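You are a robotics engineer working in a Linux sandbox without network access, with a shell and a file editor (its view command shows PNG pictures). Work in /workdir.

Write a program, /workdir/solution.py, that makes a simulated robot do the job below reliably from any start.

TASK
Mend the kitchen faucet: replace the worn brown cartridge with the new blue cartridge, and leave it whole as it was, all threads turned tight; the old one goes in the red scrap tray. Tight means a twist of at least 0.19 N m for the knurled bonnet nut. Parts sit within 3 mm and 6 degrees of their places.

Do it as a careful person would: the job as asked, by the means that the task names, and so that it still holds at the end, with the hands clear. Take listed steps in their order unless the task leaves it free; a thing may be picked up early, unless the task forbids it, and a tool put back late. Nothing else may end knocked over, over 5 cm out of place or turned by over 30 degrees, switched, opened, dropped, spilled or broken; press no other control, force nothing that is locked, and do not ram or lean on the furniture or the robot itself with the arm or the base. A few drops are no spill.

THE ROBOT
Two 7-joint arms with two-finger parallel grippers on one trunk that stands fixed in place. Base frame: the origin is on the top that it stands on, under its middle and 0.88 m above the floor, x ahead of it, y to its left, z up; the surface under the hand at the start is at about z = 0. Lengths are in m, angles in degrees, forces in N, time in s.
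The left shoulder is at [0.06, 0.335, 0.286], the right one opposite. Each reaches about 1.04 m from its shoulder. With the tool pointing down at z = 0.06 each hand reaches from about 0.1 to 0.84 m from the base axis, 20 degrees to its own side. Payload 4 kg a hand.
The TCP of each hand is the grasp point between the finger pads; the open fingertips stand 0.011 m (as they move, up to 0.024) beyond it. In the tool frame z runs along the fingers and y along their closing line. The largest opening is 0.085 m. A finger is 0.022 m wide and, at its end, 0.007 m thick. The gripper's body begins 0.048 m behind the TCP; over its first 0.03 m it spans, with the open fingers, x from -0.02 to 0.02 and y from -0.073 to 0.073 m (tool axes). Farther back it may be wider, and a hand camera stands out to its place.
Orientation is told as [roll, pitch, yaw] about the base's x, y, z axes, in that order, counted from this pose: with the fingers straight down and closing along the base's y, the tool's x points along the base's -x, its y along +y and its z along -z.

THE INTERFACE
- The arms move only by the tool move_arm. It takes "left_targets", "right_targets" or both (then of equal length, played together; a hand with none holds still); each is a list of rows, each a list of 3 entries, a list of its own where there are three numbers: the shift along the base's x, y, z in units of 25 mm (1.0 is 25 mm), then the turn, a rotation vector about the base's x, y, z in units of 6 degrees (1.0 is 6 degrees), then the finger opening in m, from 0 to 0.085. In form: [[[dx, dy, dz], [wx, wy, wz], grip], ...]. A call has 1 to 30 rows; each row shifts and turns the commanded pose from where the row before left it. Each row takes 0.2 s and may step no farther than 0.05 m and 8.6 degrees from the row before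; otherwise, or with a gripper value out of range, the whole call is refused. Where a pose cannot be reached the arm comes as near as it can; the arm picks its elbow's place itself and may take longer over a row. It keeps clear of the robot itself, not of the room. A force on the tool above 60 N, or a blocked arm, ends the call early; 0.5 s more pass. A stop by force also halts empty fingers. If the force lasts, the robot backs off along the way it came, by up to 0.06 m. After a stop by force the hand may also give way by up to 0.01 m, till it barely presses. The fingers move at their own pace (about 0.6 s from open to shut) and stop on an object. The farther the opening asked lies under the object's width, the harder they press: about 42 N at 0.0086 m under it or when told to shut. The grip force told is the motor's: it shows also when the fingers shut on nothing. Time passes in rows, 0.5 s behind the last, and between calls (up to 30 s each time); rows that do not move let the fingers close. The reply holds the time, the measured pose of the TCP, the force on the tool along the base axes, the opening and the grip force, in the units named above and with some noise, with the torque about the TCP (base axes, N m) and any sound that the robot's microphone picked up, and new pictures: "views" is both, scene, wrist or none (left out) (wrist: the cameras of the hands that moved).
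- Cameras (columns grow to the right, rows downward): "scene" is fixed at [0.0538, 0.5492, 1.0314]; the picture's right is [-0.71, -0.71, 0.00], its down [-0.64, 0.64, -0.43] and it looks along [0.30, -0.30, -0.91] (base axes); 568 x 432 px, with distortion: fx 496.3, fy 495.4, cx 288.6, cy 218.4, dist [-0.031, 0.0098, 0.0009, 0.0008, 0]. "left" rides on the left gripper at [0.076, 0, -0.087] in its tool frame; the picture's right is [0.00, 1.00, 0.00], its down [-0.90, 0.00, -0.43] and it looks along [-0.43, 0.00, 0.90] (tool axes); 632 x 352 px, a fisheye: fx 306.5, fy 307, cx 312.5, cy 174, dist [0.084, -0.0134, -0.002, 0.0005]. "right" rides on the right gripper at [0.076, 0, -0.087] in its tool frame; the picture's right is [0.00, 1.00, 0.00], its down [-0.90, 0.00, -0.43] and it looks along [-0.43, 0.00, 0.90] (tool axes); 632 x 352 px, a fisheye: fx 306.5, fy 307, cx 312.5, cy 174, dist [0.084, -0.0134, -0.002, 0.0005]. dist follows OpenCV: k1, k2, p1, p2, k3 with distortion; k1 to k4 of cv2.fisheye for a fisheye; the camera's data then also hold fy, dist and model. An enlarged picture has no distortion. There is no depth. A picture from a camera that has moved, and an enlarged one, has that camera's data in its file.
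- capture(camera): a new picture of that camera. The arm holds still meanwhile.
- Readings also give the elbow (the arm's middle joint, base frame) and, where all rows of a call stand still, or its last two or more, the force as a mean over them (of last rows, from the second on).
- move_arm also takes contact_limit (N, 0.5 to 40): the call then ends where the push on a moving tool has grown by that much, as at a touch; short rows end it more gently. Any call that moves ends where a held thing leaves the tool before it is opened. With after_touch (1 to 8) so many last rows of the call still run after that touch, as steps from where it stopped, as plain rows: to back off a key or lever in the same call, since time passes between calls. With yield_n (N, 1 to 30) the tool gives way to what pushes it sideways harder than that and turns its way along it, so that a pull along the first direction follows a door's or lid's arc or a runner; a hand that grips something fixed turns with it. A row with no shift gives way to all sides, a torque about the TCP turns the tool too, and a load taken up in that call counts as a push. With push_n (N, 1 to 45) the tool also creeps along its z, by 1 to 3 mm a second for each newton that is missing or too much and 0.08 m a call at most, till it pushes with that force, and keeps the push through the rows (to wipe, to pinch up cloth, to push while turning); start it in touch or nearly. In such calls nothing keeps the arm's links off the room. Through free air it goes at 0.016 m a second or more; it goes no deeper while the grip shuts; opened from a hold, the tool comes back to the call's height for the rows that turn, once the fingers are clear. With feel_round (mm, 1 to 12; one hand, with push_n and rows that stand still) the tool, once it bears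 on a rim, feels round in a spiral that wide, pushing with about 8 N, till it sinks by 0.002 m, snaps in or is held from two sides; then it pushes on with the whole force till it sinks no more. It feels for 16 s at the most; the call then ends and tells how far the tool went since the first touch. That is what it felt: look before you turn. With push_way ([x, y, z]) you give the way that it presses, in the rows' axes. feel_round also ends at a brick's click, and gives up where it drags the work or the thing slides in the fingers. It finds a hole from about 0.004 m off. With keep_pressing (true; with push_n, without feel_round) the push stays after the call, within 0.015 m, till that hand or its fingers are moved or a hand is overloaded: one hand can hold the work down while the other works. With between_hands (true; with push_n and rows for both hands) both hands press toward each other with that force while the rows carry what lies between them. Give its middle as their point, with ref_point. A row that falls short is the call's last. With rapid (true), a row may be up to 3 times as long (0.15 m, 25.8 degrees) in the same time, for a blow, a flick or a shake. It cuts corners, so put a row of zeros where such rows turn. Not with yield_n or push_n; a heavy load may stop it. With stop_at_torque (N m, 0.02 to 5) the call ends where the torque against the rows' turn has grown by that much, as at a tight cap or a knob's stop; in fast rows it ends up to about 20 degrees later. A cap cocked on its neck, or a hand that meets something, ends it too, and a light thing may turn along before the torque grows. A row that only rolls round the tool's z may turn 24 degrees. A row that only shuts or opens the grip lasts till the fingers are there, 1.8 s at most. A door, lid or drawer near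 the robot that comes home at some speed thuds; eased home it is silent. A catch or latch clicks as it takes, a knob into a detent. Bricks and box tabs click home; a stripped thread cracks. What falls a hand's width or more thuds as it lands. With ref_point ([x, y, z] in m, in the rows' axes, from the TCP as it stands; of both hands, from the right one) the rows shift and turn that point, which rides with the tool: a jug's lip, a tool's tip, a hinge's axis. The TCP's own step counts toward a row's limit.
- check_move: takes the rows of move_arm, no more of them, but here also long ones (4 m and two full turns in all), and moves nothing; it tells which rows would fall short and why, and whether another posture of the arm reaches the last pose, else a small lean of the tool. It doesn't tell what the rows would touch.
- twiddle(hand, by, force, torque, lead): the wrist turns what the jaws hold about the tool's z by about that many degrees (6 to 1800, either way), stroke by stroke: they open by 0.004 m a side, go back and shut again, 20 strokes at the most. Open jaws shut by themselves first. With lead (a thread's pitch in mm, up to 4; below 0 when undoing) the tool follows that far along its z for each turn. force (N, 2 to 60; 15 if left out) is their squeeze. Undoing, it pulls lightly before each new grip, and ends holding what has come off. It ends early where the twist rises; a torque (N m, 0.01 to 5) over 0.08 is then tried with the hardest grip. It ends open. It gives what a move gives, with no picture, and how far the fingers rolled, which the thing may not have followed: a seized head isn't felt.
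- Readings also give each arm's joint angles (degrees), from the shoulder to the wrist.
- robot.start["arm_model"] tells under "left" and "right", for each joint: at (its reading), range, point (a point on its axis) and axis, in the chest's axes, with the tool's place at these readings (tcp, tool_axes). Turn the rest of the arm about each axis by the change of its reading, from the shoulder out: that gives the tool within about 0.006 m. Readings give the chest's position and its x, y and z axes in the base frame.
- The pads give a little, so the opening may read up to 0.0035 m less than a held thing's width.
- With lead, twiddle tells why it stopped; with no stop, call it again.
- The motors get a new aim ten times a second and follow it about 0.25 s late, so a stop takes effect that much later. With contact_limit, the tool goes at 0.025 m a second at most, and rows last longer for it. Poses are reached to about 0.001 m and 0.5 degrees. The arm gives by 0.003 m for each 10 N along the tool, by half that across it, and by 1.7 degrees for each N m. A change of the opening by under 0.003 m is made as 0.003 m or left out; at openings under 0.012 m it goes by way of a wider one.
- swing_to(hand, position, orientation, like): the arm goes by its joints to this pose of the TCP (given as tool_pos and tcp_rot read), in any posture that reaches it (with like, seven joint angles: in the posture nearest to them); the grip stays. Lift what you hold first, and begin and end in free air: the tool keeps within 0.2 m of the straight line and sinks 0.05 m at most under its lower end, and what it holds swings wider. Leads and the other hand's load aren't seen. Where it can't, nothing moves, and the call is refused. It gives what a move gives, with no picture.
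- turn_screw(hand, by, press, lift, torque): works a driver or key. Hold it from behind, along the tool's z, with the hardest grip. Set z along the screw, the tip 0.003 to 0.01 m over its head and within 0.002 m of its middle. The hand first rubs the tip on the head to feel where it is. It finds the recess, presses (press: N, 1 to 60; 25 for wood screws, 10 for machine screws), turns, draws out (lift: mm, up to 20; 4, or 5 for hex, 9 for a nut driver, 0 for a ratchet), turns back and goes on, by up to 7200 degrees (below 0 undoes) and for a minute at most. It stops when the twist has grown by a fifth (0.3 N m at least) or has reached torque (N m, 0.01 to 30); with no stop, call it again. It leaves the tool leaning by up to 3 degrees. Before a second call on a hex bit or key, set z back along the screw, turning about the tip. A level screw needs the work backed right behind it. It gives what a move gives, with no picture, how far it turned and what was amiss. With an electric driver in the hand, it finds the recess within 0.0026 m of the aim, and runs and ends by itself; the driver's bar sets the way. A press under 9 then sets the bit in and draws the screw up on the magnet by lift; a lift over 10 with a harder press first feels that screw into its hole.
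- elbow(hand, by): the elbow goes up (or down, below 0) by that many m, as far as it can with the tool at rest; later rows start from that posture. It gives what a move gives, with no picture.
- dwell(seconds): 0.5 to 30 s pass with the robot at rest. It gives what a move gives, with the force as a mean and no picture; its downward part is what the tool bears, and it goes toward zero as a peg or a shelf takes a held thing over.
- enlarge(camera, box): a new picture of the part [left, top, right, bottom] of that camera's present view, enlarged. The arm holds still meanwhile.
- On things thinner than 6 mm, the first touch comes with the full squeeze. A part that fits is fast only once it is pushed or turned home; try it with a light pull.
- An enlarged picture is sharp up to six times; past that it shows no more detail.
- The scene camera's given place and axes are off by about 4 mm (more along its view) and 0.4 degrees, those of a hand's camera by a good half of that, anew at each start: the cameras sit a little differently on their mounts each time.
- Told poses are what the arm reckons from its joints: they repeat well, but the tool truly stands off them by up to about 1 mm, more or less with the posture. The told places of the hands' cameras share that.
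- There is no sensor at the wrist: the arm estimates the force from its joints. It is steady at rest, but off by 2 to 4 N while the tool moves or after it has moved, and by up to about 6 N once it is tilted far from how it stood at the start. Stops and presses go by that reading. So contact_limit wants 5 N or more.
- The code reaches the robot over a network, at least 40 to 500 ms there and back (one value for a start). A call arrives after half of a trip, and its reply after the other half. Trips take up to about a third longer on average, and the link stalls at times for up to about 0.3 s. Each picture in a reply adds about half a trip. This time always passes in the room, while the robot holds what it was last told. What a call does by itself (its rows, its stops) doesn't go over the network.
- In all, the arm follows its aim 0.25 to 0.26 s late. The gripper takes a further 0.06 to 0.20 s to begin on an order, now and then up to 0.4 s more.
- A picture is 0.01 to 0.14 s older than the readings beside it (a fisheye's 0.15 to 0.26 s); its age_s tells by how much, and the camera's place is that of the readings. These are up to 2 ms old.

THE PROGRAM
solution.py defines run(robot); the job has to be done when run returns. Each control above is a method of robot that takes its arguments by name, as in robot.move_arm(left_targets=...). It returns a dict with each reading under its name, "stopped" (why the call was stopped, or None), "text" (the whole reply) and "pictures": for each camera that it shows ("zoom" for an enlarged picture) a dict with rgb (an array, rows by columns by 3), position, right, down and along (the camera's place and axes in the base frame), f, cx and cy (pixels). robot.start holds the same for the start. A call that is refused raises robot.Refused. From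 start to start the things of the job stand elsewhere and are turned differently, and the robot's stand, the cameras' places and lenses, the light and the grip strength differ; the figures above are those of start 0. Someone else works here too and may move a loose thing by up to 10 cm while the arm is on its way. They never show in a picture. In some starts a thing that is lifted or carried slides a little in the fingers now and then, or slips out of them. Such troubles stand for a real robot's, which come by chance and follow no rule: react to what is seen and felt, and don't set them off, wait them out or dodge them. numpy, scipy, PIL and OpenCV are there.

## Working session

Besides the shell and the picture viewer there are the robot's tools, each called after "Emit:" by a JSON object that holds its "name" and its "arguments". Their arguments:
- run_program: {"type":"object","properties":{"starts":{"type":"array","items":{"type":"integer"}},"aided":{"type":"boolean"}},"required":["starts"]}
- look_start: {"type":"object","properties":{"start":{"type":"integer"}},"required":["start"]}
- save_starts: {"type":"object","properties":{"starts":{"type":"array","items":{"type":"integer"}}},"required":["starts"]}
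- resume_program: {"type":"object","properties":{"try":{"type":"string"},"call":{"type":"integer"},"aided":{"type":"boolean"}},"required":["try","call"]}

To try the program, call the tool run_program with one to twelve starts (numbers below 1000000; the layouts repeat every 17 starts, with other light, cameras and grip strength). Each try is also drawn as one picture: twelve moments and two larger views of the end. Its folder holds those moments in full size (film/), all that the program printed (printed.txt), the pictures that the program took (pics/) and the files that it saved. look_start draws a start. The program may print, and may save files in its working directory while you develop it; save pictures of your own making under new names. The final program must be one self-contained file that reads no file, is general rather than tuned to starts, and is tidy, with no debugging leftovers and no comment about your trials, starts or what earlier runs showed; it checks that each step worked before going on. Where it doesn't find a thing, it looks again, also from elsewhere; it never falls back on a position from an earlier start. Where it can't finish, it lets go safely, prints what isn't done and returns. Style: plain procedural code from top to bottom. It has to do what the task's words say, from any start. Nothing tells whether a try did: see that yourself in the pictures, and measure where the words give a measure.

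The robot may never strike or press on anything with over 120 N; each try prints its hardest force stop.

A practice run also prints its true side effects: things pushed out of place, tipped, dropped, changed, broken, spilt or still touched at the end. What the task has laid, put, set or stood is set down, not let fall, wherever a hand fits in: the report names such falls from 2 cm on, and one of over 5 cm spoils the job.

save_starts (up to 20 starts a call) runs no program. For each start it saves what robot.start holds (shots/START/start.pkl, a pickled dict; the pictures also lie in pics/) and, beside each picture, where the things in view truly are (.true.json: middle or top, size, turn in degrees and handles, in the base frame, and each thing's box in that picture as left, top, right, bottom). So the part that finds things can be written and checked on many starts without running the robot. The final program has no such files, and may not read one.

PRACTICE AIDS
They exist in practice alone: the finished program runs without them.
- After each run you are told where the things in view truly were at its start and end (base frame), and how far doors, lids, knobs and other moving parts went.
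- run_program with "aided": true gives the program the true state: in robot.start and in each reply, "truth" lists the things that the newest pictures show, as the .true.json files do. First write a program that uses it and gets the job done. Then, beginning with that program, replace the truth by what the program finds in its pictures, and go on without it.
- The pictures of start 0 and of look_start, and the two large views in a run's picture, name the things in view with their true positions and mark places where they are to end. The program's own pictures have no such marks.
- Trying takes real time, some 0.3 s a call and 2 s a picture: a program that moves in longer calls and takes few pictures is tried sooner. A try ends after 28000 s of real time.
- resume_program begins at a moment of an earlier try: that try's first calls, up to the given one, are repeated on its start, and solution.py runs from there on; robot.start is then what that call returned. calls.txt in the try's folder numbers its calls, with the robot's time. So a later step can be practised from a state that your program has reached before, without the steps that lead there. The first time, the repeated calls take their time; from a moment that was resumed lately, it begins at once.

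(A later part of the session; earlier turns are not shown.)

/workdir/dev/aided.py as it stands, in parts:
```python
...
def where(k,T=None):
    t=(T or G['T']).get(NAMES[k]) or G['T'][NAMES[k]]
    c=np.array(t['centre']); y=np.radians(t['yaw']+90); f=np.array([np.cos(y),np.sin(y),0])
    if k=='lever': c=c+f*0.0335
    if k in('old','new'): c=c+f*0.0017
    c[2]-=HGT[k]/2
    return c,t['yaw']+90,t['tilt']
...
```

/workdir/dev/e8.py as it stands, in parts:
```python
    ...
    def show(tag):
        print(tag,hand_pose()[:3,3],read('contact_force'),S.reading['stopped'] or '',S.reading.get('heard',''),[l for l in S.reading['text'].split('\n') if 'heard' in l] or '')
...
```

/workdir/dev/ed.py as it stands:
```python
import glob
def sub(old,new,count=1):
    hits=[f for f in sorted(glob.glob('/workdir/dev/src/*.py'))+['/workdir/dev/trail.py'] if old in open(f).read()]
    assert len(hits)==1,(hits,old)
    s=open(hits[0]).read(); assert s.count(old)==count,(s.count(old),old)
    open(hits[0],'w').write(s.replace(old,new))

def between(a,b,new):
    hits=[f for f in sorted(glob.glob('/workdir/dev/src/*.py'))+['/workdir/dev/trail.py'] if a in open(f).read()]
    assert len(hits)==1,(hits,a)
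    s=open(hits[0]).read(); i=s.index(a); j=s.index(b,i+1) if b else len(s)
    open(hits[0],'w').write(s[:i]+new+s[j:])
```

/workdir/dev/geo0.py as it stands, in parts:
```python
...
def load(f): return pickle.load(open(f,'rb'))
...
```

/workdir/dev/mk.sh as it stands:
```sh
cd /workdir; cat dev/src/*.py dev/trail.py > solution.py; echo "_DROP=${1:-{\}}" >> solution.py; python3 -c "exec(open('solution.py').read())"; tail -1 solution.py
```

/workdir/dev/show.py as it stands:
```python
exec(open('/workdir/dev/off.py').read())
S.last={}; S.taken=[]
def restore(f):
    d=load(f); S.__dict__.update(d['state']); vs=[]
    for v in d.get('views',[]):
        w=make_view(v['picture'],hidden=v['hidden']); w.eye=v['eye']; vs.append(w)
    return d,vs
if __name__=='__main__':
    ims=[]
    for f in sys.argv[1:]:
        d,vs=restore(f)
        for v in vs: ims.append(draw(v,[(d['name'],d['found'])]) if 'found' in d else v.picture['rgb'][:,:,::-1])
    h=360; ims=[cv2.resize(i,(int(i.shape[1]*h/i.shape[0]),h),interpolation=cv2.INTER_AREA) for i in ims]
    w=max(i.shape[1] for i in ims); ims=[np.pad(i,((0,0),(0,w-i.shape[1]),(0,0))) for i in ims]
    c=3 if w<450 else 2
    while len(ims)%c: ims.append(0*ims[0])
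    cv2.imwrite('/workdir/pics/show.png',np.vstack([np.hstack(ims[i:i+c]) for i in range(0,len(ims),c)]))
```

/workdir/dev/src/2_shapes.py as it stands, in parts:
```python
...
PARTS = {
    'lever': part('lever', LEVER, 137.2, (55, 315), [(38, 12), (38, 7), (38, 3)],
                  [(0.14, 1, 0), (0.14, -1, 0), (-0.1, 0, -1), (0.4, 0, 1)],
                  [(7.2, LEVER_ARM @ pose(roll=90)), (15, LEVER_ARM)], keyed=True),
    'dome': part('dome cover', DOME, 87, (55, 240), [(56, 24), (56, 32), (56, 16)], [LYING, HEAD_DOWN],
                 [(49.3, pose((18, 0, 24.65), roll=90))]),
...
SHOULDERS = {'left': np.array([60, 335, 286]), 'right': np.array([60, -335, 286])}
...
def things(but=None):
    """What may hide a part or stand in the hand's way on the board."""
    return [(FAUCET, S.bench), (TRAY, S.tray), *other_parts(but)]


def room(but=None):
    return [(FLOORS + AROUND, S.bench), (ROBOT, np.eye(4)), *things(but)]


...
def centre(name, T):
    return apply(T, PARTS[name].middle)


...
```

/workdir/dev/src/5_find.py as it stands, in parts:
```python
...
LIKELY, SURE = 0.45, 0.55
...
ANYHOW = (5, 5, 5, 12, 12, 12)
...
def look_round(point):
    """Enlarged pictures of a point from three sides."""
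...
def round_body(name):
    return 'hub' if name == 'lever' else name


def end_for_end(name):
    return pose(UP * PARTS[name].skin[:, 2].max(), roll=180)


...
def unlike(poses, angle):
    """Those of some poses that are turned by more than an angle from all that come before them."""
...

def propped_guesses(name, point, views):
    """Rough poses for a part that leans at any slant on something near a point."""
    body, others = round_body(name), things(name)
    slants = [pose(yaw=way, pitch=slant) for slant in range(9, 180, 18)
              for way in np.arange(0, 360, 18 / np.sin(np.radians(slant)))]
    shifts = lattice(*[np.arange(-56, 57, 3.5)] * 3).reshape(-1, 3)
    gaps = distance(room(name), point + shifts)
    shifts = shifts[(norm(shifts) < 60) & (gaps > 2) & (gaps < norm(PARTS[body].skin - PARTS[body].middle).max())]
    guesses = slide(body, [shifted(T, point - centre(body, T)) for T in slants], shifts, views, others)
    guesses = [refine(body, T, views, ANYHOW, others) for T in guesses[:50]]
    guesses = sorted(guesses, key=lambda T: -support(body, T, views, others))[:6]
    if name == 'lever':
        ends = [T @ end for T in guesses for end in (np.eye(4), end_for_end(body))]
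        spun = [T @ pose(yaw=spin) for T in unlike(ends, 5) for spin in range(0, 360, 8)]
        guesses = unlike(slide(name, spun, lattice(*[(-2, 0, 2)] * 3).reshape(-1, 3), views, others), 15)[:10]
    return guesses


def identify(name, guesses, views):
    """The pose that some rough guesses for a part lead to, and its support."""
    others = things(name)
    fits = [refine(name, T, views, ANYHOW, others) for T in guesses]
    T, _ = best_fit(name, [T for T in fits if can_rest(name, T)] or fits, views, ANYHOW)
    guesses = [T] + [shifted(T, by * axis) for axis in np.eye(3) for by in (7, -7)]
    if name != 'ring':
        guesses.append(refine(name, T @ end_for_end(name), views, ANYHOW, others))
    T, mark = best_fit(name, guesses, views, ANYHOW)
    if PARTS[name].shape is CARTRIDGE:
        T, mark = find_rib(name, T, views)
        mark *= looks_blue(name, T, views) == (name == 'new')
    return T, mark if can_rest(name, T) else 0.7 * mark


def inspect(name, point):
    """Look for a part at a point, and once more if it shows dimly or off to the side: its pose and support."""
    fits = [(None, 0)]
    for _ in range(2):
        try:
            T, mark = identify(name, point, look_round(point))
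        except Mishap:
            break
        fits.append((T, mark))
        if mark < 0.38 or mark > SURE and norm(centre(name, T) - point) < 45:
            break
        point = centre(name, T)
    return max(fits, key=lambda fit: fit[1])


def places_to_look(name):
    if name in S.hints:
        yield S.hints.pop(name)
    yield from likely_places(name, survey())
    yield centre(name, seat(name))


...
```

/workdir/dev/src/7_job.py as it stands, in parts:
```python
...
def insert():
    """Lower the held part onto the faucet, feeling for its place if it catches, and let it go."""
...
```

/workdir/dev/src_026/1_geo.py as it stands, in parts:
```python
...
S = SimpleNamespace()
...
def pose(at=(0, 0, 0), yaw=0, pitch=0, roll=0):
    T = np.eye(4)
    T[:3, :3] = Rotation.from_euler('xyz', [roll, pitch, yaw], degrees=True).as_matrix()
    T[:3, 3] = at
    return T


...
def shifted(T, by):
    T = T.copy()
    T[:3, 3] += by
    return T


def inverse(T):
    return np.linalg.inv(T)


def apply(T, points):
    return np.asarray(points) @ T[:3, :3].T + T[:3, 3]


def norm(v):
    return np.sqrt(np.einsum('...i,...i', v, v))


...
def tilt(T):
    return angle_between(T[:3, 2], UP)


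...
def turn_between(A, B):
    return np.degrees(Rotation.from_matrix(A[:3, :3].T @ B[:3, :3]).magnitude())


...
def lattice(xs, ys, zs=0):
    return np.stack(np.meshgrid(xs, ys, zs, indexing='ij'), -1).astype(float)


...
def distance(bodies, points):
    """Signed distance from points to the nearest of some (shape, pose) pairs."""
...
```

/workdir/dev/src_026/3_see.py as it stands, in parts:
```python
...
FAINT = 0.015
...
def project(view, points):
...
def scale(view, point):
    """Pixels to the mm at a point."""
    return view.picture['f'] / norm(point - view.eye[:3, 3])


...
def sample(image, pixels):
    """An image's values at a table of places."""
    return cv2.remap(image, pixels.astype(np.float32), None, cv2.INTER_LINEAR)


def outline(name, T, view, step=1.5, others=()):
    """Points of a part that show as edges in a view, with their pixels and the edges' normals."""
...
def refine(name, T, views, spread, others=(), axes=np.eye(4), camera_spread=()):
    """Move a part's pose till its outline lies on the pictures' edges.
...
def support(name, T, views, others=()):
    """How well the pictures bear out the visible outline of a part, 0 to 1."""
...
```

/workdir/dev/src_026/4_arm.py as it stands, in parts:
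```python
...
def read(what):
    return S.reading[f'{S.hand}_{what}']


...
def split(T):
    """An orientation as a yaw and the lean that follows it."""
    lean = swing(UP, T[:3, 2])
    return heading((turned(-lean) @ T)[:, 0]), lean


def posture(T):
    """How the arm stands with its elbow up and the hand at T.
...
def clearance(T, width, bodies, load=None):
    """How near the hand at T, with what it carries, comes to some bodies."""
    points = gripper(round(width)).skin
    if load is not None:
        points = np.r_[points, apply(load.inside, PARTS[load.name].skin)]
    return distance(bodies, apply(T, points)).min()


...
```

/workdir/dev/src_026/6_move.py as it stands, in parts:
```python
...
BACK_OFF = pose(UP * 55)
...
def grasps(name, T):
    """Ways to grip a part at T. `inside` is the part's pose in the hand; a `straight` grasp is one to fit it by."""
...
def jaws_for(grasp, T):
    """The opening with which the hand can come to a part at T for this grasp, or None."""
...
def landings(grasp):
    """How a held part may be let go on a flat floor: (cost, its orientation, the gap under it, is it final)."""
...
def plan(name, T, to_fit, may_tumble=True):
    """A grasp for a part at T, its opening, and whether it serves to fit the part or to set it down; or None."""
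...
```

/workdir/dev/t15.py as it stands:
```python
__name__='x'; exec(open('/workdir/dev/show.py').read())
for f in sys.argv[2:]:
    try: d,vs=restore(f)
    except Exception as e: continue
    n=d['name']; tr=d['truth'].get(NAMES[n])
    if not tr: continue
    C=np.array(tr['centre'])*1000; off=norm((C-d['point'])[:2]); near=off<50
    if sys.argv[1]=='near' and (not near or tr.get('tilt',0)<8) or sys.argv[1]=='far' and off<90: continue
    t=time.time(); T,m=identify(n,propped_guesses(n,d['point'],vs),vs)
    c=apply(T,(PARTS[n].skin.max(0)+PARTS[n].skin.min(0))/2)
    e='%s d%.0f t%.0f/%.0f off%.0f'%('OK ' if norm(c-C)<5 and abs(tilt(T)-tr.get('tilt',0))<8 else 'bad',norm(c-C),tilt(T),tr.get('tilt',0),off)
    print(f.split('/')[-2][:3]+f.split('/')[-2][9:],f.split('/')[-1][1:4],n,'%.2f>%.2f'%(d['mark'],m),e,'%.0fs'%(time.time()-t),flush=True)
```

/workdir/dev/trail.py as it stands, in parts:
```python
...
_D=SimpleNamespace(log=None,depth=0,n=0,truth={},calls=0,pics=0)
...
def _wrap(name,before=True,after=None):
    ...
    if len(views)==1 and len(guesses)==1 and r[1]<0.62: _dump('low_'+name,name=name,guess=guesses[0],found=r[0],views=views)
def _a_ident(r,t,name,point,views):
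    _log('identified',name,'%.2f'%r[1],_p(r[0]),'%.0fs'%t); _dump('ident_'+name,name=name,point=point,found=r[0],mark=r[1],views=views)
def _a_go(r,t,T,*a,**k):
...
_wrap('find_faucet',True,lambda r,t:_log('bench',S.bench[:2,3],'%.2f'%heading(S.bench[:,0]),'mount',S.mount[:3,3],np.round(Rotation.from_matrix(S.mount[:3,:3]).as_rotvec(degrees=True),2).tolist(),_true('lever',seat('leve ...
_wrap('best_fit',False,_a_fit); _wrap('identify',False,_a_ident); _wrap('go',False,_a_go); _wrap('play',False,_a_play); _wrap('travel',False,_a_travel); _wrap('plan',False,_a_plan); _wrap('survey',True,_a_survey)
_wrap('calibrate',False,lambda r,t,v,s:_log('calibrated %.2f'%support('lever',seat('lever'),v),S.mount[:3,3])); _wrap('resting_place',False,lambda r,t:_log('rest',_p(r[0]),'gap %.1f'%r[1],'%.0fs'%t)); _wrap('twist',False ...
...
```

```bash
cd /workdir && python3 - <<'E'
import sys; sys.path.insert(0,'/workdir/dev')
from ed import *
between("def slide(name,","# ---------------------------------------------------------------- colours",'''def matches(name, guesses, shifts, views, others):
    """Roughly how well a part matches the pictures: a row for each guessed pose, a column for each shift of it."""
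    fields = []
    for view in views:
        gx, gy = view.slopes
        xx, yy, xy = (gx * gx).sum(-1), (gy * gy).sum(-1), (gx * gy).sum(-1)
        directions = np.dstack([xx - yy, 2 * xy]) / (xx + yy + FAINT ** 2)[..., None]
        fields.append(cv2.GaussianBlur(directions, (0, 0), 1.8 * scale(view, guesses[0][:3, 3])))
    table = []
    for T in guesses:
        total, count = np.zeros(len(shifts)), 30
        for view, field in zip(views, fields):
            points, _, normals = outline(name, T, view, 4, others)
            if len(points):
                nx, ny = normals.T
                found = sample(field, project(view, points + shifts[:, None]))
                total += (found * np.transpose([nx * nx - ny * ny, 2 * nx * ny])).sum((1, 2))
                count += len(points)
        table.append(total / count)
    return np.array(table)


def slide(name, guesses, shifts, views, others=()):
    """Each guessed pose, moved by that one of the shifts with which it matches best; the best first."""
    table = matches(name, guesses, shifts, views, others)
    return [shifted(guesses[i], shifts[table[i].argmax()]) for i in np.argsort(-table.max(1))]


''')
E
cat > /tmp/c.py <<'E'
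exec(open('/workdir/dev/t14.py').read())
TT=load('/tmp/T311.pkl')
G=[S.bench@pose((-8,0,152),pitch=p) for p in (-50,-60,-70)]
TT,m=identify('lever',slide('lever',G,lattice(*[np.arange(-15,16,2)]*3).reshape(-1,3),vs,things('lever')),vs); print(m); pickle.dump(TT,open('/tmp/TT311.pkl','wb'))
rng=np.random.default_rng(0); body='hub'; name='lever'; views=vs
for k in range(4):
  point=pt+rng.uniform(-15,15,3)*(k>0)
  for others in (things(name),()):
    slants = [pose(yaw=way+k*7, pitch=slant) for slant in range(9, 180, 18) for way in np.arange(0, 360, 18 / np.sin(np.radians(slant)))]
    shifts = lattice(*[np.arange(-56, 57, 3.5)] * 3).reshape(-1, 3)
    gaps = distance(room(name), point + shifts)
    shifts = shifts[(norm(shifts) < 60) & (gaps > 2) & (gaps < 23)]
    G=[shifted(T, point - centre(body, T)) for T in slants]
    tab=matches(body,G,shifts,views,others)
    ax=np.array([T[:3,2] for T in G]); good=(abs(ax@TT[:3,2])>np.cos(np.radians(16)))[:,None]&(norm(point+shifts-centre(body,TT))<5.5)[None]
    best=tab[good].max(); r1=(tab.max(1)>best).sum()
    t=tab.copy(); r=0
    while r<300:
        i,j=np.unravel_index(t.argmax(),t.shape)
        if good[i,j]: break
        t[np.ix_(abs(ax@ax[i])>0.9,norm(shifts-shifts[j])<8)]=-1; r+=1
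    print(k,len(others),'true %.2f top %.2f'%(best,tab.max()),'rank',r1,'nms',r)
E
python3 /tmp/c.py
```

```text
[215.75 536.86] [ 0.37  2.04 -3.48]
0.611629453779315
0 6 true 0.20 top 0.25 rank 49 nms 28
0 0 true 0.20 top 0.25 rank 49 nms 28
1 6 true 0.23 top 0.25 rank 5 nms 5
1 0 true 0.23 top 0.25 rank 5 nms 5
2 6 true 0.21 top 0.25 rank 25 nms 20
2 0 true 0.21 top 0.25 rank 25 nms 20
3 6 true 0.21 top 0.24 rank 33 nms 17
3 0 true 0.22 top 0.24 rank 27 nms 13
```

```bash
cd /workdir && python3 - <<'E'
import sys; sys.path.insert(0,'/workdir/dev')
from ed import *
between("def propped_guesses(","def identify(",'''def propped_guesses(name, point, views):
    """Rough poses for a part that leans at any slant on something near a point."""
    body, others = round_body(name), things(name)
    slants = np.array([pose(point, way, slant) @ pose(-PARTS[body].middle)
                       for slant in range(9, 90 if name == 'ring' else 180, 18)
                       for way in np.arange(0, 360, 18 / np.sin(np.radians(slant)))])
    shifts = lattice(*[np.arange(-56, 57, 3.5)] * 3).reshape(-1, 3)
    gaps = distance(room(name), point + shifts)
    shifts = shifts[(norm(shifts) < 60) & (gaps > 2) & (gaps < norm(PARTS[body].skin - PARTS[body].middle).max())]
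    table, guesses = matches(body, slants, shifts, views, others), []
    for _ in range(100 if name == 'lever' else 30):
        i, j = np.unravel_index(table.argmax(), table.shape)
        guesses.append(refine(body, shifted(slants[i], shifts[j]), views, ANYHOW, others))
        table[np.ix_(slants[:, :3, 2] @ slants[i, :3, 2] > 0.9, norm(shifts - shifts[j]) < 8)] = -1
    guesses = sorted(guesses, key=lambda T: -support(body, T, views, others))[:6]
    if name == 'lever':
        ends = [T @ end for T in guesses for end in (np.eye(4), end_for_end(body))]
        spun = [T @ pose(yaw=spin) for T in unlike(ends, 5) for spin in range(0, 360, 8)]
        guesses = unlike(slide(name, spun, lattice(*[(-2, 0, 2)] * 3).reshape(-1, 3), views, others), 15)[:10]
    return guesses


''')
between("def inspect(name, point):","def places_to_look(",'''def inspect(name, point):
    """Look for a part at a point, and once more if it shows dimly or off to the side: its pose and support."""
    best = None, -1
    with suppress(Mishap):
        for _ in range(2):
            views = look_round(point)
            for guess in (resting_guesses, propped_guesses):
                fit = identify(name, guess(name, point, views), views)
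                best = max(best, fit, key=lambda one: one[1])
                if fit[1] > SURE:
                    break
            T, mark = best
            if mark < 0.38 or mark > SURE and norm(centre(name, T) - point) < 45:
                break
            point = centre(name, T)
    return best


''')
sub("""def _a_ident(r,t,name,point,views):
""","""def _a_ident(r,t,name,guesses,views):
    point=_D.point
""")
sub("_wrap('best_fit',False,_a_fit);","_wrap('propped_guesses'); _wrap('look_round',False,lambda r,t,p:setattr(_D,'point',p)); _wrap('best_fit',False,_a_fit);")
E
cat > /tmp/d.py <<'E'
exec(open('/workdir/dev/t14.py').read())
TT=load('/tmp/TT311.pkl'); rng=np.random.default_rng(1)
for k in range(6):
    point=pt+rng.uniform(-25,25,3)*(k>0); t=time.time()
    T,m=identify('lever',propped_guesses('lever',point,vs),vs); print('%.2f'%m,norm((T-TT)[:3,3]),turn_between(T,TT),time.time()-t)
S.where['new']=pose((278,399,15)); S.held=None; S.bumps=0
for fit in (False,True):
    r=plan('lever',TT,fit); H=inverse(S.bench)@TT@inverse(r[0].inside) if r else None
    print(r and (r[0].width,r[1],r[2],H[:3,3],tilt(H),split(H)))
E
python3 /tmp/d.py
```

```text
[215.75 536.86] [ 0.37  2.04 -3.48]
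0.61 0.12070337113579811 0.14367816538341832 18.94436764717102
0.61 0.1399228061217995 0.1704240253048427 20.273687839508057
0.62 0.10876948636230988 0.09146479741645407 21.659623861312866
0.61 0.1251013874970867 0.15464564711472933 21.116305589675903
0.61 0.11869513848378585 0.1951724896238678 23.259544610977173
0.62 0.1309848317624387 0.13199029459933978 23.139525413513184
(38, 56, False, array([-18.84,   2.78, 170.11]), np.float64(19.130792700981214), (np.float64(-0.9291510198665287), array([ -5.2 , -18.41,   0.  ])))
(38, 56, False, array([-18.84,   2.78, 170.11]), np.float64(19.130792700981214), (np.float64(-0.9291510198665287), array([ -5.2 , -18.41,   0.  ])))
```

```bash
cd /workdir && sh dev/mk.sh; export OMP_NUM_THREADS=1 OPENBLAS_NUM_THREADS=1; (timeout 1500 python3 dev/t15.py far runs/020_start{200,206,209,210,211}/d*ident*.pkl runs/021_*/d*ident*.pkl > /tmp/f1.txt 2>&1 &)
```

```text
_DROP={}
```

Emit:
{"name": "run_program", "arguments": {"starts": [311], "aided": true}}

```text
start 311: the program ran to its end; ended at 828 s after 292 calls; force stops 0; side effects: none; picture: runs/027_start311/film.png
truly, at the start (base frame, m): new blue cartridge middle [0.278, 0.399, 0.053], turned -148.0 degrees; dome cover middle [0.216, 0.537, 0.112], turned -76.0 degrees; lever handle middle [0.184, 0.528, 0.155], turned -76.0 degrees; red scrap tray top [0.278, 0.253, 0.019], turned -76.0 degrees; line laser middle [0.503, 0.484, 0.408], turned -166.0 degrees; line laser switch middle [0.513, 0.487, 0.463], turned to -25.0 degrees (shut -25.0, open 25.0); outlet tester middle [0.506, 0.351, 0.377], turned -76.0 degrees; laser measure middle [0.471, 0.61, 0.374], turned -166.0 degrees; laser measure button middle [0.486, 0.614, 0.391], slid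 to -0.0 (shut 0.0, open 0.003); carpenters pencil middle [0.59, 0.124, 0.364], turned -163.0 degrees; staple gun lever middle [0.598, 0.07, 0.134], turned to -0.0 degrees (shut 0.0, open 24.0); tape measure middle [0.568, 0.232, 0.38], turned -96.0 degrees; filled panel middle [0.299, 0.03, 0.01], turned -73.0 degrees; voltage pen middle [0.444, 0.706, 0.37], turned -166.0 degrees; staple gun middle [0.573, 0.059, 0.058], turned -156.0 degrees; sander switch middle [0.463, 0.262, 0.108], turned to -25.0 degrees (shut -25.0, open 25.0)
truly, at the end (base frame, m): new blue cartridge middle [0.287, 0.395, 0.053], turned -141.0 degrees; pressure ring middle [0.127, 0.684, 0.021], turned -76.0 degrees; dome cover middle [0.21, 0.783, 0.042], turned -76.0 degrees; knurled bonnet nut middle [0.199, 0.703, 0.038], turned -149.0 degrees; lever handle middle [0.159, 0.847, 0.035], turned -76.0 degrees; worn brown cartridge middle [0.219, 0.354, 0.034], turned 5.0 degrees; red scrap tray top [0.278, 0.253, 0.019], turned -76.0 degrees; faucet body middle [0.169, 0.525, 0.058], turned -76.0 degrees; faucet job board middle [0.206, 0.534, 0.015], turned -76.0 degrees; laser measure middle [0.471, 0.61, 0.374], turned -166.0 degrees; laser measure button middle [0.486, 0.614, 0.391], slid to -0.0 (shut 0.0, open 0.003); voltage pen middle [0.444, 0.706, 0.37], turned -166.0 degrees; line laser middle [0.503, 0.484, 0.408], turned -166.0 degrees; faucet leaflet middle [0.443, 0.649, 0.133], turned -76.0 degrees; voltage pen button middle [0.49, 0.718, 0.383], slid to -0.0 (shut 0.0, open 0.003); line laser switch middle [0.513, 0.487, 0.463], turned to -25.0 degrees (shut -25.0, open 25.0)
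truly, parts that move: line laser switch turns from -25 (shut) to 25 (open) degrees: -25 at the start, -25 to -25 on the way, -25 at the end; laser measure button slides from 0 (shut) to 3 (open) mm: -0 at the start, -0 to -0 on the way, -0 at the end; staple gun lever turns from 0 (shut) to 24 (open) degrees: -0 at the start, -0 to -0 on the way, -0 at the end; sander switch turns from -25 (shut) to 25 (open) degrees: -25 at the start, -25 to -25 on the way, -25 at the end; voltage pen button slides from 0 (shut) to 3 (open) mm: -0 at the start, -0 to -0 on the way, -0 at the end; moisture meter button slides from 0 (shut) to 3 (open) mm: -0 at the start, -0 to -0 on the way, -0 at the end; sanding pad turns from 0 (shut) to 360 (open) degrees: -0 at the start, -0 to -0 on the way, -0 at the end; sander battery gauge button slides from 0 (shut) to 2 (open) mm: -0 at the start, -0 to -0 on the way, -0 at the end
Trying anew: the dome cover slipped out of the fingers.
Trying anew: the worn cartridge slipped out of the fingers.
Stopped: the worn cartridge lies where the hand cannot take it. Not done: scrap the worn cartridge, fit the new cartridge, fit the pressure ring, fit the bonnet nut, fit the dome cover, fit the lever, see that the worn cartridge is still in the tray.
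```

```bash
cd /workdir && python3 dev/sum.py 027 | cut -c1-230; ls runs/027_start311/*.pkl; python3 dev/show.py $(ls runs/027_start311/d*ident_old.pkl | tail -1)
```

```text
== 027_start311 292 828.4 end cpu 299 unwinds 2
   56 129.5 identified new 0.79 [26.6 -149.9 15.3] y-72.4 t0.1 7s
   82 192.8 !! Mishap the dome cover slipped out of the fingers | hand [2.7 5.9 205.9] y-0.1 t0.1 w15.6 stopped in row 5 (left hand): the held thing lef
   95 222.1 identified dome 0.65 [-0.7 0.6 86. ] y0.0 t0.1 3s
   199 455.7 !! Mishap the worn cartridge slipped out of the fingers | hand [-1.5 -50.5 182.7] y0.4 t0.2 w9.9 stopped in row 5 (left hand): the held thi
   210 477.5 !! Mishap the new cartridge is not where it was | hand [32.9 -150.3 220. ] y-0.0 t0.3 w85.1 None
   217 495.0 identified old 0.32 [2.9 -4.6 89.3] y-174.3 t27.2 7s
   217 495.0 identified old 0.36 [-12.3 -37.8 144.9] y12.3 t173.5 4s
   244 583.8 identified old 0.24 [87.6 163. 40.8] y-5.6 t90.1 6s
   244 583.8 identified old 0.23 [27.3 163.5 50.9] y27.3 t160.3 4s
   250 630.0 identified old 0.26 [118. 241.4 45.6] y0.6 t93.7 5s
   250 630.0 identified old 0.34 [59. 233.8 93.8] y-117.4 t174.8 3s
   257 678.5 identified old 0.14 [77.2 39.1 25.5] y164.8 t94.7 5s
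   257 678.5 identified old 0.16 [133.1 18.9 27.7] y-78.1 t154.5 4s
   264 728.5 identified old 0.62 [-17.9 -150. 40.3] y-20.1 t100.0 6s
   272 760.0 identified new 0.77 [34.9 -156.8 14.9] y-64.5 t0.1 7s
  ... 17
  marks le .73/.76 do .68/.76 ne .18/.82 nu .83/.85 ri .73/.78 ol .76/.76 | tw NOSNAP
  errs le 0.3,0.6,-0.6 do 0.8,0.2,0.1 ne -0.4,0.1,0.2 nu 0.4,0.4,0.2 ri 0.4,0.6,0.5 ol 0.4,0.6,0.3
runs/027_start311/d001_survey.pkl
runs/027_start311/d002_ident_new.pkl
runs/027_start311/d003_ident_dome.pkl
runs/027_start311/d004_low_new.pkl
runs/027_start311/d005_ident_old.pkl
runs/027_start311/d006_ident_old.pkl
runs/027_start311/d007_survey.pkl
runs/027_start311/d008_ident_old.pkl
runs/027_start311/d009_ident_old.pkl
runs/027_start311/d010_ident_old.pkl
runs/027_start311/d011_ident_old.pkl
runs/027_start311/d012_ident_old.pkl
runs/027_start311/d013_ident_old.pkl
runs/027_start311/d014_ident_old.pkl
runs/027_start311/d015_ident_new.pkl
runs/027_start311/d016_noplan.pkl
runs/027_start311/d017_ident_old.pkl
runs/027_start311/d018_noplan.pkl
```

View /workdir/pics/show.png

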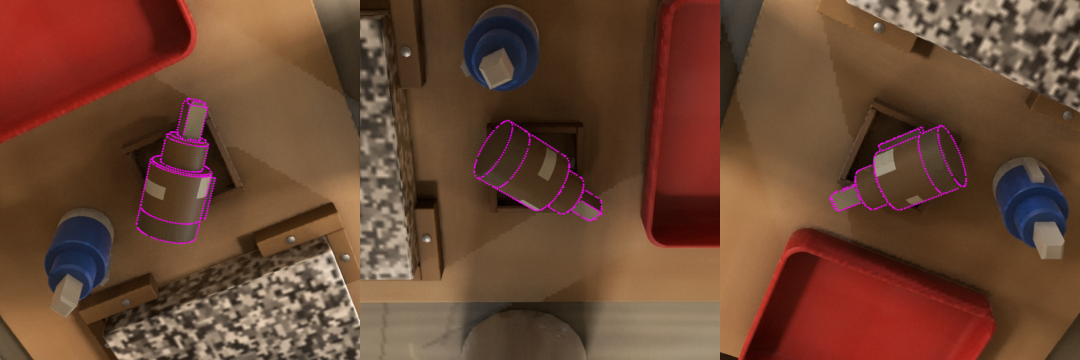

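```bash
cd /workdir && cat > /tmp/e.py <<'E'
__name__='x'; exec(open('/workdir/dev/show.py').read())
d,_=restore(sys.argv[1]); name,T=d['name'],d['T']
B=inverse(S.bench)
print((B@T)[:3,3],tilt(T),'shoulder',apply(B,SHOULDERS[S.hand]))
_r=reachable
G=list(grasps(name,T)); print(len(G))
for g in sorted(G,key=lambda g:g.cost)[:20]:
    H=T@inverse(g.inside); print(g.width,inverse(g.inside)[:3,3],'t%.0f'%tilt(H),jaws_for(g,T),'%.1f'%clearance(H,g.width+8,room(name)),[(round(c),round(gap),f) for c,o,gap,f in landings(g)])
reachable=lambda T:True
G=list(grasps(name,T)); print(len(G))
for g in sorted(G,key=lambda g:g.cost)[:12]:
    H=T@inverse(g.inside); a=posture(H); b=posture(H@BACK_OFF); print(g.width,inverse(g.inside)[:3,3],'t%.0f'%tilt(H),jaws_for(g,T),'%.1f'%clearance(H,g.width+8,room(name)),'span %.0f %.0f droop %.0f bend %.0f roll %.0f'%(a.span,b.span,a.droop,a.bend,a.roll))
E
python3 /tmp/e.py runs/027_start311/d018_noplan.pkl; cat /tmp/f1.txt | awk '{print $3,$4}' | tr '\n' ';'
```

```text
[ -17.82 -149.64   40.28] 99.87196833267504 shoulder [-200.37 -157.68  286.  ]
22
35 [ 3.98 12.9  10.21] t20 None -1.1 [(29, 0, True)]
24 [ 3.44 11.17 38.31] t35 None -3.4 [(40, 0, True)]
24 [ 7.61 12.12 41.73] t25 None -4.3 [(29, 0, True)]
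35 [ 8.01 12.75 23.97] t16 None -2.6 [(22, 0, True)]
35 [ 3.25 10.53 16.98] t35 None -4.5 [(40, 0, True)]
35 [ 8.01 12.75 23.97] t16 None -2.6 [(22, 0, True)]
35 [ 8.01 12.75 13.97] t16 None -0.5 [(22, 0, True)]
24 [ 7.61 12.12 41.73] t25 None -4.3 [(29, 0, True)]
35 [ 8.01 12.75 13.97] t16 None -0.5 [(22, 0, True)]
24 [ 0.43 11.68 38.31] t37 None -3.6 [(40, 0, True)]
35 [ 0.41 11.02 16.98] t37 None -4.5 [(40, 0, True)]
24 [ 7.61 12.12 58.27] t42 None -3.3 [(36, 0, True), (39, 0, True), (29, 0, True)]
35 [ 0.41 11.02  6.98] t37 None -4.0 [(40, 0, True)]
24 [ 7.61 12.12 58.27] t42 None -3.3 [(36, 0, True), (39, 0, True), (29, 0, True)]
24 [ 0.31  8.26 35.68] t51 None -22.1 []
76 [ 4.79  4.44 38.  ] t31 None -3.2 [(20, 0, True)]
24 [ 6.22  9.9  61.69] t57 None -11.7 [(20, 0, True), (26, 0, True), (40, 0, True)]
35 [ 5.86  9.33 39.02] t57 None -8.5 [(20, 0, True), (26, 0, True), (40, 0, True)]
24 [ 6.22  9.9  61.69] t57 None -3.3 [(20, 0, True), (26, 0, True), (40, 0, True)]
35 [ 5.86  9.33 29.02] t57 None -6.8 [(20, 0, True), (26, 0, True), (40, 0, True)]
162
24 [ 4.7  15.26 45.72] t5 None -0.6 span 184 214 droop 3 bend 5 roll 45
24 [ 4.22 13.68 41.73] t20 None -3.0 span 234 265 droop 20 bend 23 roll 20
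35 [ 4.43 14.39 23.97] t5 None 3.6 span 198 227 droop 7 bend 8 roll 40
24 [ 4.87 15.8  50.  ] t10 42 0.5 span 155 185 droop -9 bend 13 roll 112
35 [ 3.98 12.9  20.21] t20 None 1.2 span 252 282 droop 24 bend 26 roll 18
24 [ 4.87 15.8  50.  ] t10 42 0.5 span 155 185 droop -9 bend 13 roll -68
35 [ 4.43 14.39 13.97] t5 None 5.7 span 204 233 droop 9 bend 9 roll 38
24 [ 4.7  15.26 45.72] t5 None -0.6 span 184 214 droop 3 bend 5 roll -135
35 [ 4.59 14.9  28.  ] t10 None 2.7 span 160 188 droop -8 bend 13 roll 104
24 [ 8.49 13.52 45.72] t16 None -4.4 span 250 281 droop 24 bend 24 roll 70
24 [ 8.79 14.   50.  ] t18 None -4.0 span 231 262 droop 19 bend 21 roll 104
35 [ 3.98 12.9  10.21] t20 None -1.1 span 260 291 droop 26 bend 28 roll 17
ring 0.29>0.24;ring 0.36>0.35;ring 0.36>0.31;nut 0.22>0.23;dome 0.29>0.34;ring 0.39>0.39;ring 0.29>0.38;ring 0.36>0.27;lever 0.29>0.24;lever 0.32>0.27;dome 0.31>0.33;dome 0.21>0.18;dome 0.36>0.36;lever 0.31>0.32;lever 0.20>0.31;lever 0.23>0.29;lever 0.41>0.43;lever 0.42>0.39;lever 0.29>0.30;lever 0.42>0.43;lever 0.37>0.27;lever 0.34>0.28;lever 0.31>0.25;lever 0.40>0.37;lever 0.38>0.42;lever 0.27>0.16;lever 0.24>0.26;
```

```bash
cd /workdir && cat dev/mc.py; grep -n "SHORTEST_SPAN" dev/src/*.py; python3 - <<'E'
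import pickle,glob
f=sorted(glob.glob('/workdir/shots/*/start.pkl'))[0]
d=pickle.load(open(f,'rb')); m=d['arm_model']['left']
print(m if not isinstance(m,dict) else {k:v for k,v in m.items()})
E
grep -h " bench \[" runs/025_*/log.txt runs/027*/log.txt| cut -c1-60; ls dev
```

```text
exec(open('/workdir/dev/off.py').read())
import json
rng=np.random.default_rng(int(sys.argv[1])); N=int(sys.argv[2]); V=len(sys.argv)>3
K=SimpleNamespace(T=None,roll=0,stats=None)
def put(T):
    K.roll+=wrap(posture(T).roll-K.roll); K.T=T
    r=Rotation.from_matrix((T@pose(yaw=180))[:3,:3]).as_euler('xyz',degrees=True)
    w=max(S.grip,K.w or 0)
    S.reading={S.hand+'_tool_pos':T[:3,3]/1000,S.hand+'_tcp_rot':r,S.hand+'_width':w/1000,S.hand+'_joint angles':[0]*6+[K.roll*SENSE[S.hand]],S.hand+'_elbow':[0,0,9],'stopped':None}
class R:
    def move_arm(s,**k):
        for sh,tu,g in k[S.hand+'_targets']:
            T=turned(np.array(tu)*6)@K.T; T[:3,3]=K.T[:3,3]+np.array(sh)*25; put(T); a=posture(T)
            K.stats.append((abs(K.roll),a.span,a.bend,-a.droop,T[2,3]))
        return S.reading
def confirm(name,T,*a): S.where[name]=T; return T
_take=take; look=lambda *a:0; find_tray=lambda v:0
def take(g): K.w=g.width; K.first=True; _take(g)
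def check_hold():
    if K.first: S.held.inside=nudge(rng.normal(size=6)*(1.2,0,1.2,.3,1.5,.5))@S.held.inside
    K.first=False
_let=let_go
def let_go():
    n=S.held.name; T=held_pose(); K.w=None; _let()
    ups=[UP]+([unit(r) for r in PARTS[n].rests] if n=='lever' else [unit(T[2,:3]*[1,1,0]),-UP])
    up=max(ups,key=lambda u:u@T[2,:3]); U=turned(swing(T[:3,:3]@up,UP))@T; U[:3,3]=T[:3,3]
    S.where[n]=shifted(U,UP*(floor_under(centre(n,U))-lowest(n,U))); K.out.append('>t%.0f(h%.0f)'%(tilt(U),tilt(hand_pose())))
def insert():
    n=S.held.name; travel(fitting_pose(S.held,80)); S.held=None; K.w=None; S.where[n]=seat(n); K.out.append('fit')
order=['lever','dome','nut','ring','old']
for it in ([int(a) for a in sys.argv[3:]] or range(N)):
    rng=np.random.default_rng([int(sys.argv[1]),it]); i=rng.integers(17); th={}
    for f in glob.glob(f'/workdir/shots/{i}/pics/*.true.json'):
        for t in json.load(open(f))['things']: th[t['name']]=t
    B=tpose('dome',th.values()); B[2,3]=0; K.w=None; K.stats=[(0,0,0,0,0)]; K.out=[]
    S.__dict__.update(robot=R(),bench=B,tray=B@pose((*TRAY_PLACE,0)),hand='left' if B[1,3]>0 else 'right',held=None,grip=85,bumps=0,hints={},laid=set(),snapped=False,unsure=False,last={},taken=[])
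    name=rng.choice(list(PARTS)); k=order.index(name) if name!='new' else 5
    S.where={n:(B@pose((*(TRAY_PLACE if n=='old' else PARTS[n].aside),17)) if j<k else seat(n)) for j,n in enumerate(order)}; S.where['new']=tpose('new',th.values()); S.where[name]=None
    while 1:
        end=np.array(TRAY_PLACE if name=='old' else PARTS[name].aside); p=apply(B,np.r_[end*rng.random()+rng.normal(size=2)*45,0])
        ups=[UP,*PARTS[name].rests] if name!='ring' else [UP]; up=ups[rng.integers(len(ups))]
        T=pose(yaw=rng.uniform(0,360))@turned(swing(up,UP))
        if name!='lever': T=T@pose(yaw=rng.uniform(0,360))
        T=shifted(T,[*(p-centre(name,T))[:2],floor_under(p)-lowest(name,T)])
        if distance(room(name),apply(T,PARTS[name].skin)).min()>-0.5 and can_rest(name,T): break
    S.where[name]=T; K.roll=0; put(B@pose((0,0,250))); t0=time.time(); res='LOOP'; fit=name!='old' and rng.random()<0.5 or name=='new'
    for step in range(6):
        U=S.where[name]
        if U is not None and ((in_tray(centre(name,U)) and name in S.laid) if name=='old' else above_seat(name,U)<1 if fit else tilt(U)<5 and name in S.laid): res='ok'; break
        try:
            if S.held: set_down(); continue
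            c=plan(name,U,fit)
            if c is None:
                K.out.append('<shove>')
                try: make_room(name)
                except Stuck: res='NOPLAN'; break
                if S.where[name] is not None: K.out.append('<neighbour>'); continue
                U=shifted(U,S.hints[name]-centre(name,U)); S.where[name]=U; K.out.append(str(apply(inverse(B),centre(name,U)).round())); continue
            come_to(*c[:2]); K.out.append('(h%.0f)'%tilt(hand_pose())); take(c[0]); insert() if c[2] else set_down()
        except Mishap as e: K.out.append('!'+str(e)[:22])
    if res!='ok': pickle.dump(dict(state={k:v for k,v in S.__dict__.items() if k!='robot'},name=name,T=U,to_fit=fit),open('/tmp/mc_%s_%d.pkl'%(sys.argv[1],it),'wb'))
    print(it,res,'L%d'%i,name,apply(inverse(B),centre(name,T)).round(),'t%.0f'%tilt(T),''.join(K.out),np.max(K.stats,0).round().astype(int),'%.0fs'%(time.time()-t0),flush=True)
dev/src/4_arm.py:4:SHORTEST_SPAN, MOST_ROLL = 252, 160
dev/src/4_arm.py:52:    return (SHORTEST_SPAN < arm.span < 700 and arm.droop > 0 and arm.bend < 108
dev/src/4_arm.py:143:            lacking = max(margin - clearance(raised, opening(), bodies, S.held), SHORTEST_SPAN - arm.span, -arm.droop)
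{'at': [-4.13, 6.34, 27.94, 81.2, -2.98, 93.17, -148.22], 'range': [[-175.0, 175.0], [-126.0, 126.0], [-175.0, 175.0], [2.0, 145.0], [-175.0, 175.0], [-117.0, 117.0], [-175.0, 175.0]], 'point': [[0.06, 0.33, -0.1283], [0.0596, 0.3354, 0.0], [0.0823, 0.3434, 0.2091], [0.1089, 0.3397, 0.4179], [0.2892, 0.4438, 0.4292], [0.3792, 0.4993, 0.4351], [0.3794, 0.4992, 0.2676]], 'axis': [[0.0, 0.0, -1.0], [-0.0721, 0.9974, 0.0], [0.1101, 0.008, 0.9939], [-0.5282, 0.8476, 0.0517], [0.8489, 0.5256, 0.0557], [-0.5264, 0.8502, -0.0002], [0.0005, 0.0001, -1.0]], 'slides': [False, False, False, False, False, False, False], 'tcp': [0.3794, 0.4992, 0.1256], 'tool_axes': [[-1.0, 0.0002, -0.0005], [0.0002, 1.0, 0.0001], [0.0005, 0.0001, -1.0]]}
  26   55.3   bench [440.6 333.1] -13.62 mount [ 0.1 -1.   0
  26   59.4   bench [ 389.1 -273.9] 7.66 mount [-1.8 -4.1 -0
  26   67.4   bench [ 358.5 -192.3] 8.99 mount [ 2.5 -2.5 -1
  26   61.4   bench [317.7 413.4] -1.05 mount [ 3.1 -1.3  1.
  26   60.6   bench [343.  333.3] -3.51 mount [ 2.1 -1.4 -1.
  26   67.2   bench [362.  348.2] -6.65 mount [ 2.3 -1.6 -3.
  26   64.1   bench [ 330.4 -218.8] 6.97 mount [ 0.8 -2.9 -2
  26   62.0   bench [ 378.  -173.2] 10.54 mount [ 0.3 -3.4  
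  27   62.9   bench [216.2 536. ] 14.36 mount [ 2.4 -0.3 -0.
  26   62.6   bench [308.8 393.1] 5.58 mount [ 2.6 -0.4  3.2
  26   66.6   bench [262.9 382.7] 1.90 mount [1.  1.3 1.4] [
  26   56.4   bench [ 406.6 -205.2] 9.75 mount [ 0.4 -3.   2
  27   63.6   bench [215.8 536.8] 14.13 mount [-0.   1.6 -4.
aided.py
base.py
e1.py
e2.py
e3.py
e4.py
e5.py
e6.py
e7.py
e8.py
ed.py
final_a.py
flow.py
geo0.py
mc.py
mk.sh
mont.py
off.py
p.sh
show.py
src
src_018
src_020
src_026
sum.py
t1.py
t10.py
t11.py
t12.py
t13.py
t14.py
t15.py
t2.py
t3.py
t4.py
t5.py
t6.py
t7.py
t8.py
t9.py
trail.py
```

```bash
cd /workdir && sed -i "s/name=rng.choice(list(PARTS))/name=rng.choice(list(PARTS)[:6])/" dev/mc.py; pkill -f t15.py; export OMP_NUM_THREADS=1 OPENBLAS_NUM_THREADS=1; (timeout 550 python3 dev/mc.py 31 200 > /tmp/m1.txt 2>&1 &); timeout 550 python3 dev/mc.py 32 200 > /tmp/m2.txt 2>&1; wc -l /tmp/m1.txt /tmp/m2.txt; grep -v " ok " /tmp/m1.txt /tmp/m2.txt | cut -c1-200; grep -c shove /tmp/m1.txt /tmp/m2.txt
```

```text
  200 /tmp/m1.txt
  200 /tmp/m2.txt
  400 total
/tmp/m1.txt:183 NOPLAN L5 ring [-77. -10.  49.] t0 <shove> [0 0 0 0 0] 2s
/tmp/m2.txt:5 NOPLAN L3 lever [141. 266.  24.] t22 <shove> [0 0 0 0 0] 1s
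/tmp/m2.txt:20 NOPLAN L5 ring [-58.  29.  49.] t0 <shove> [0 0 0 0 0] 2s
/tmp/m2.txt:98 NOPLAN L0 ring [-72. -13.  49.] t0 <shove> [0 0 0 0 0] 1s
/tmp/m2.txt:166 LOOP L3 new [  85. -160.   34.] t108 <shove>[ 124. -165.   34.]<shove>[ 122. -125.   34.]<shove>[120. -85.  34.]<shove>[118. -45.  34.]<shove>[116.  -5.  34.]<shove>[128.  33.  34.] [1
/tmp/m2.txt:186 LOOP L0 new [  76. -134.   35.] t108 (h12)>t90(h27)(h21)>t90(h16)(h15)>t90(h13)(h15)>t90(h16)(h15)>t0(h68)(h0)fit [160 627 108   0 250] 6s
/tmp/m2.txt:188 NOPLAN L2 ring [-67.  23.  49.] t0 <shove> [0 0 0 0 0] 2s
/tmp/m1.txt:6
/tmp/m2.txt:7
```

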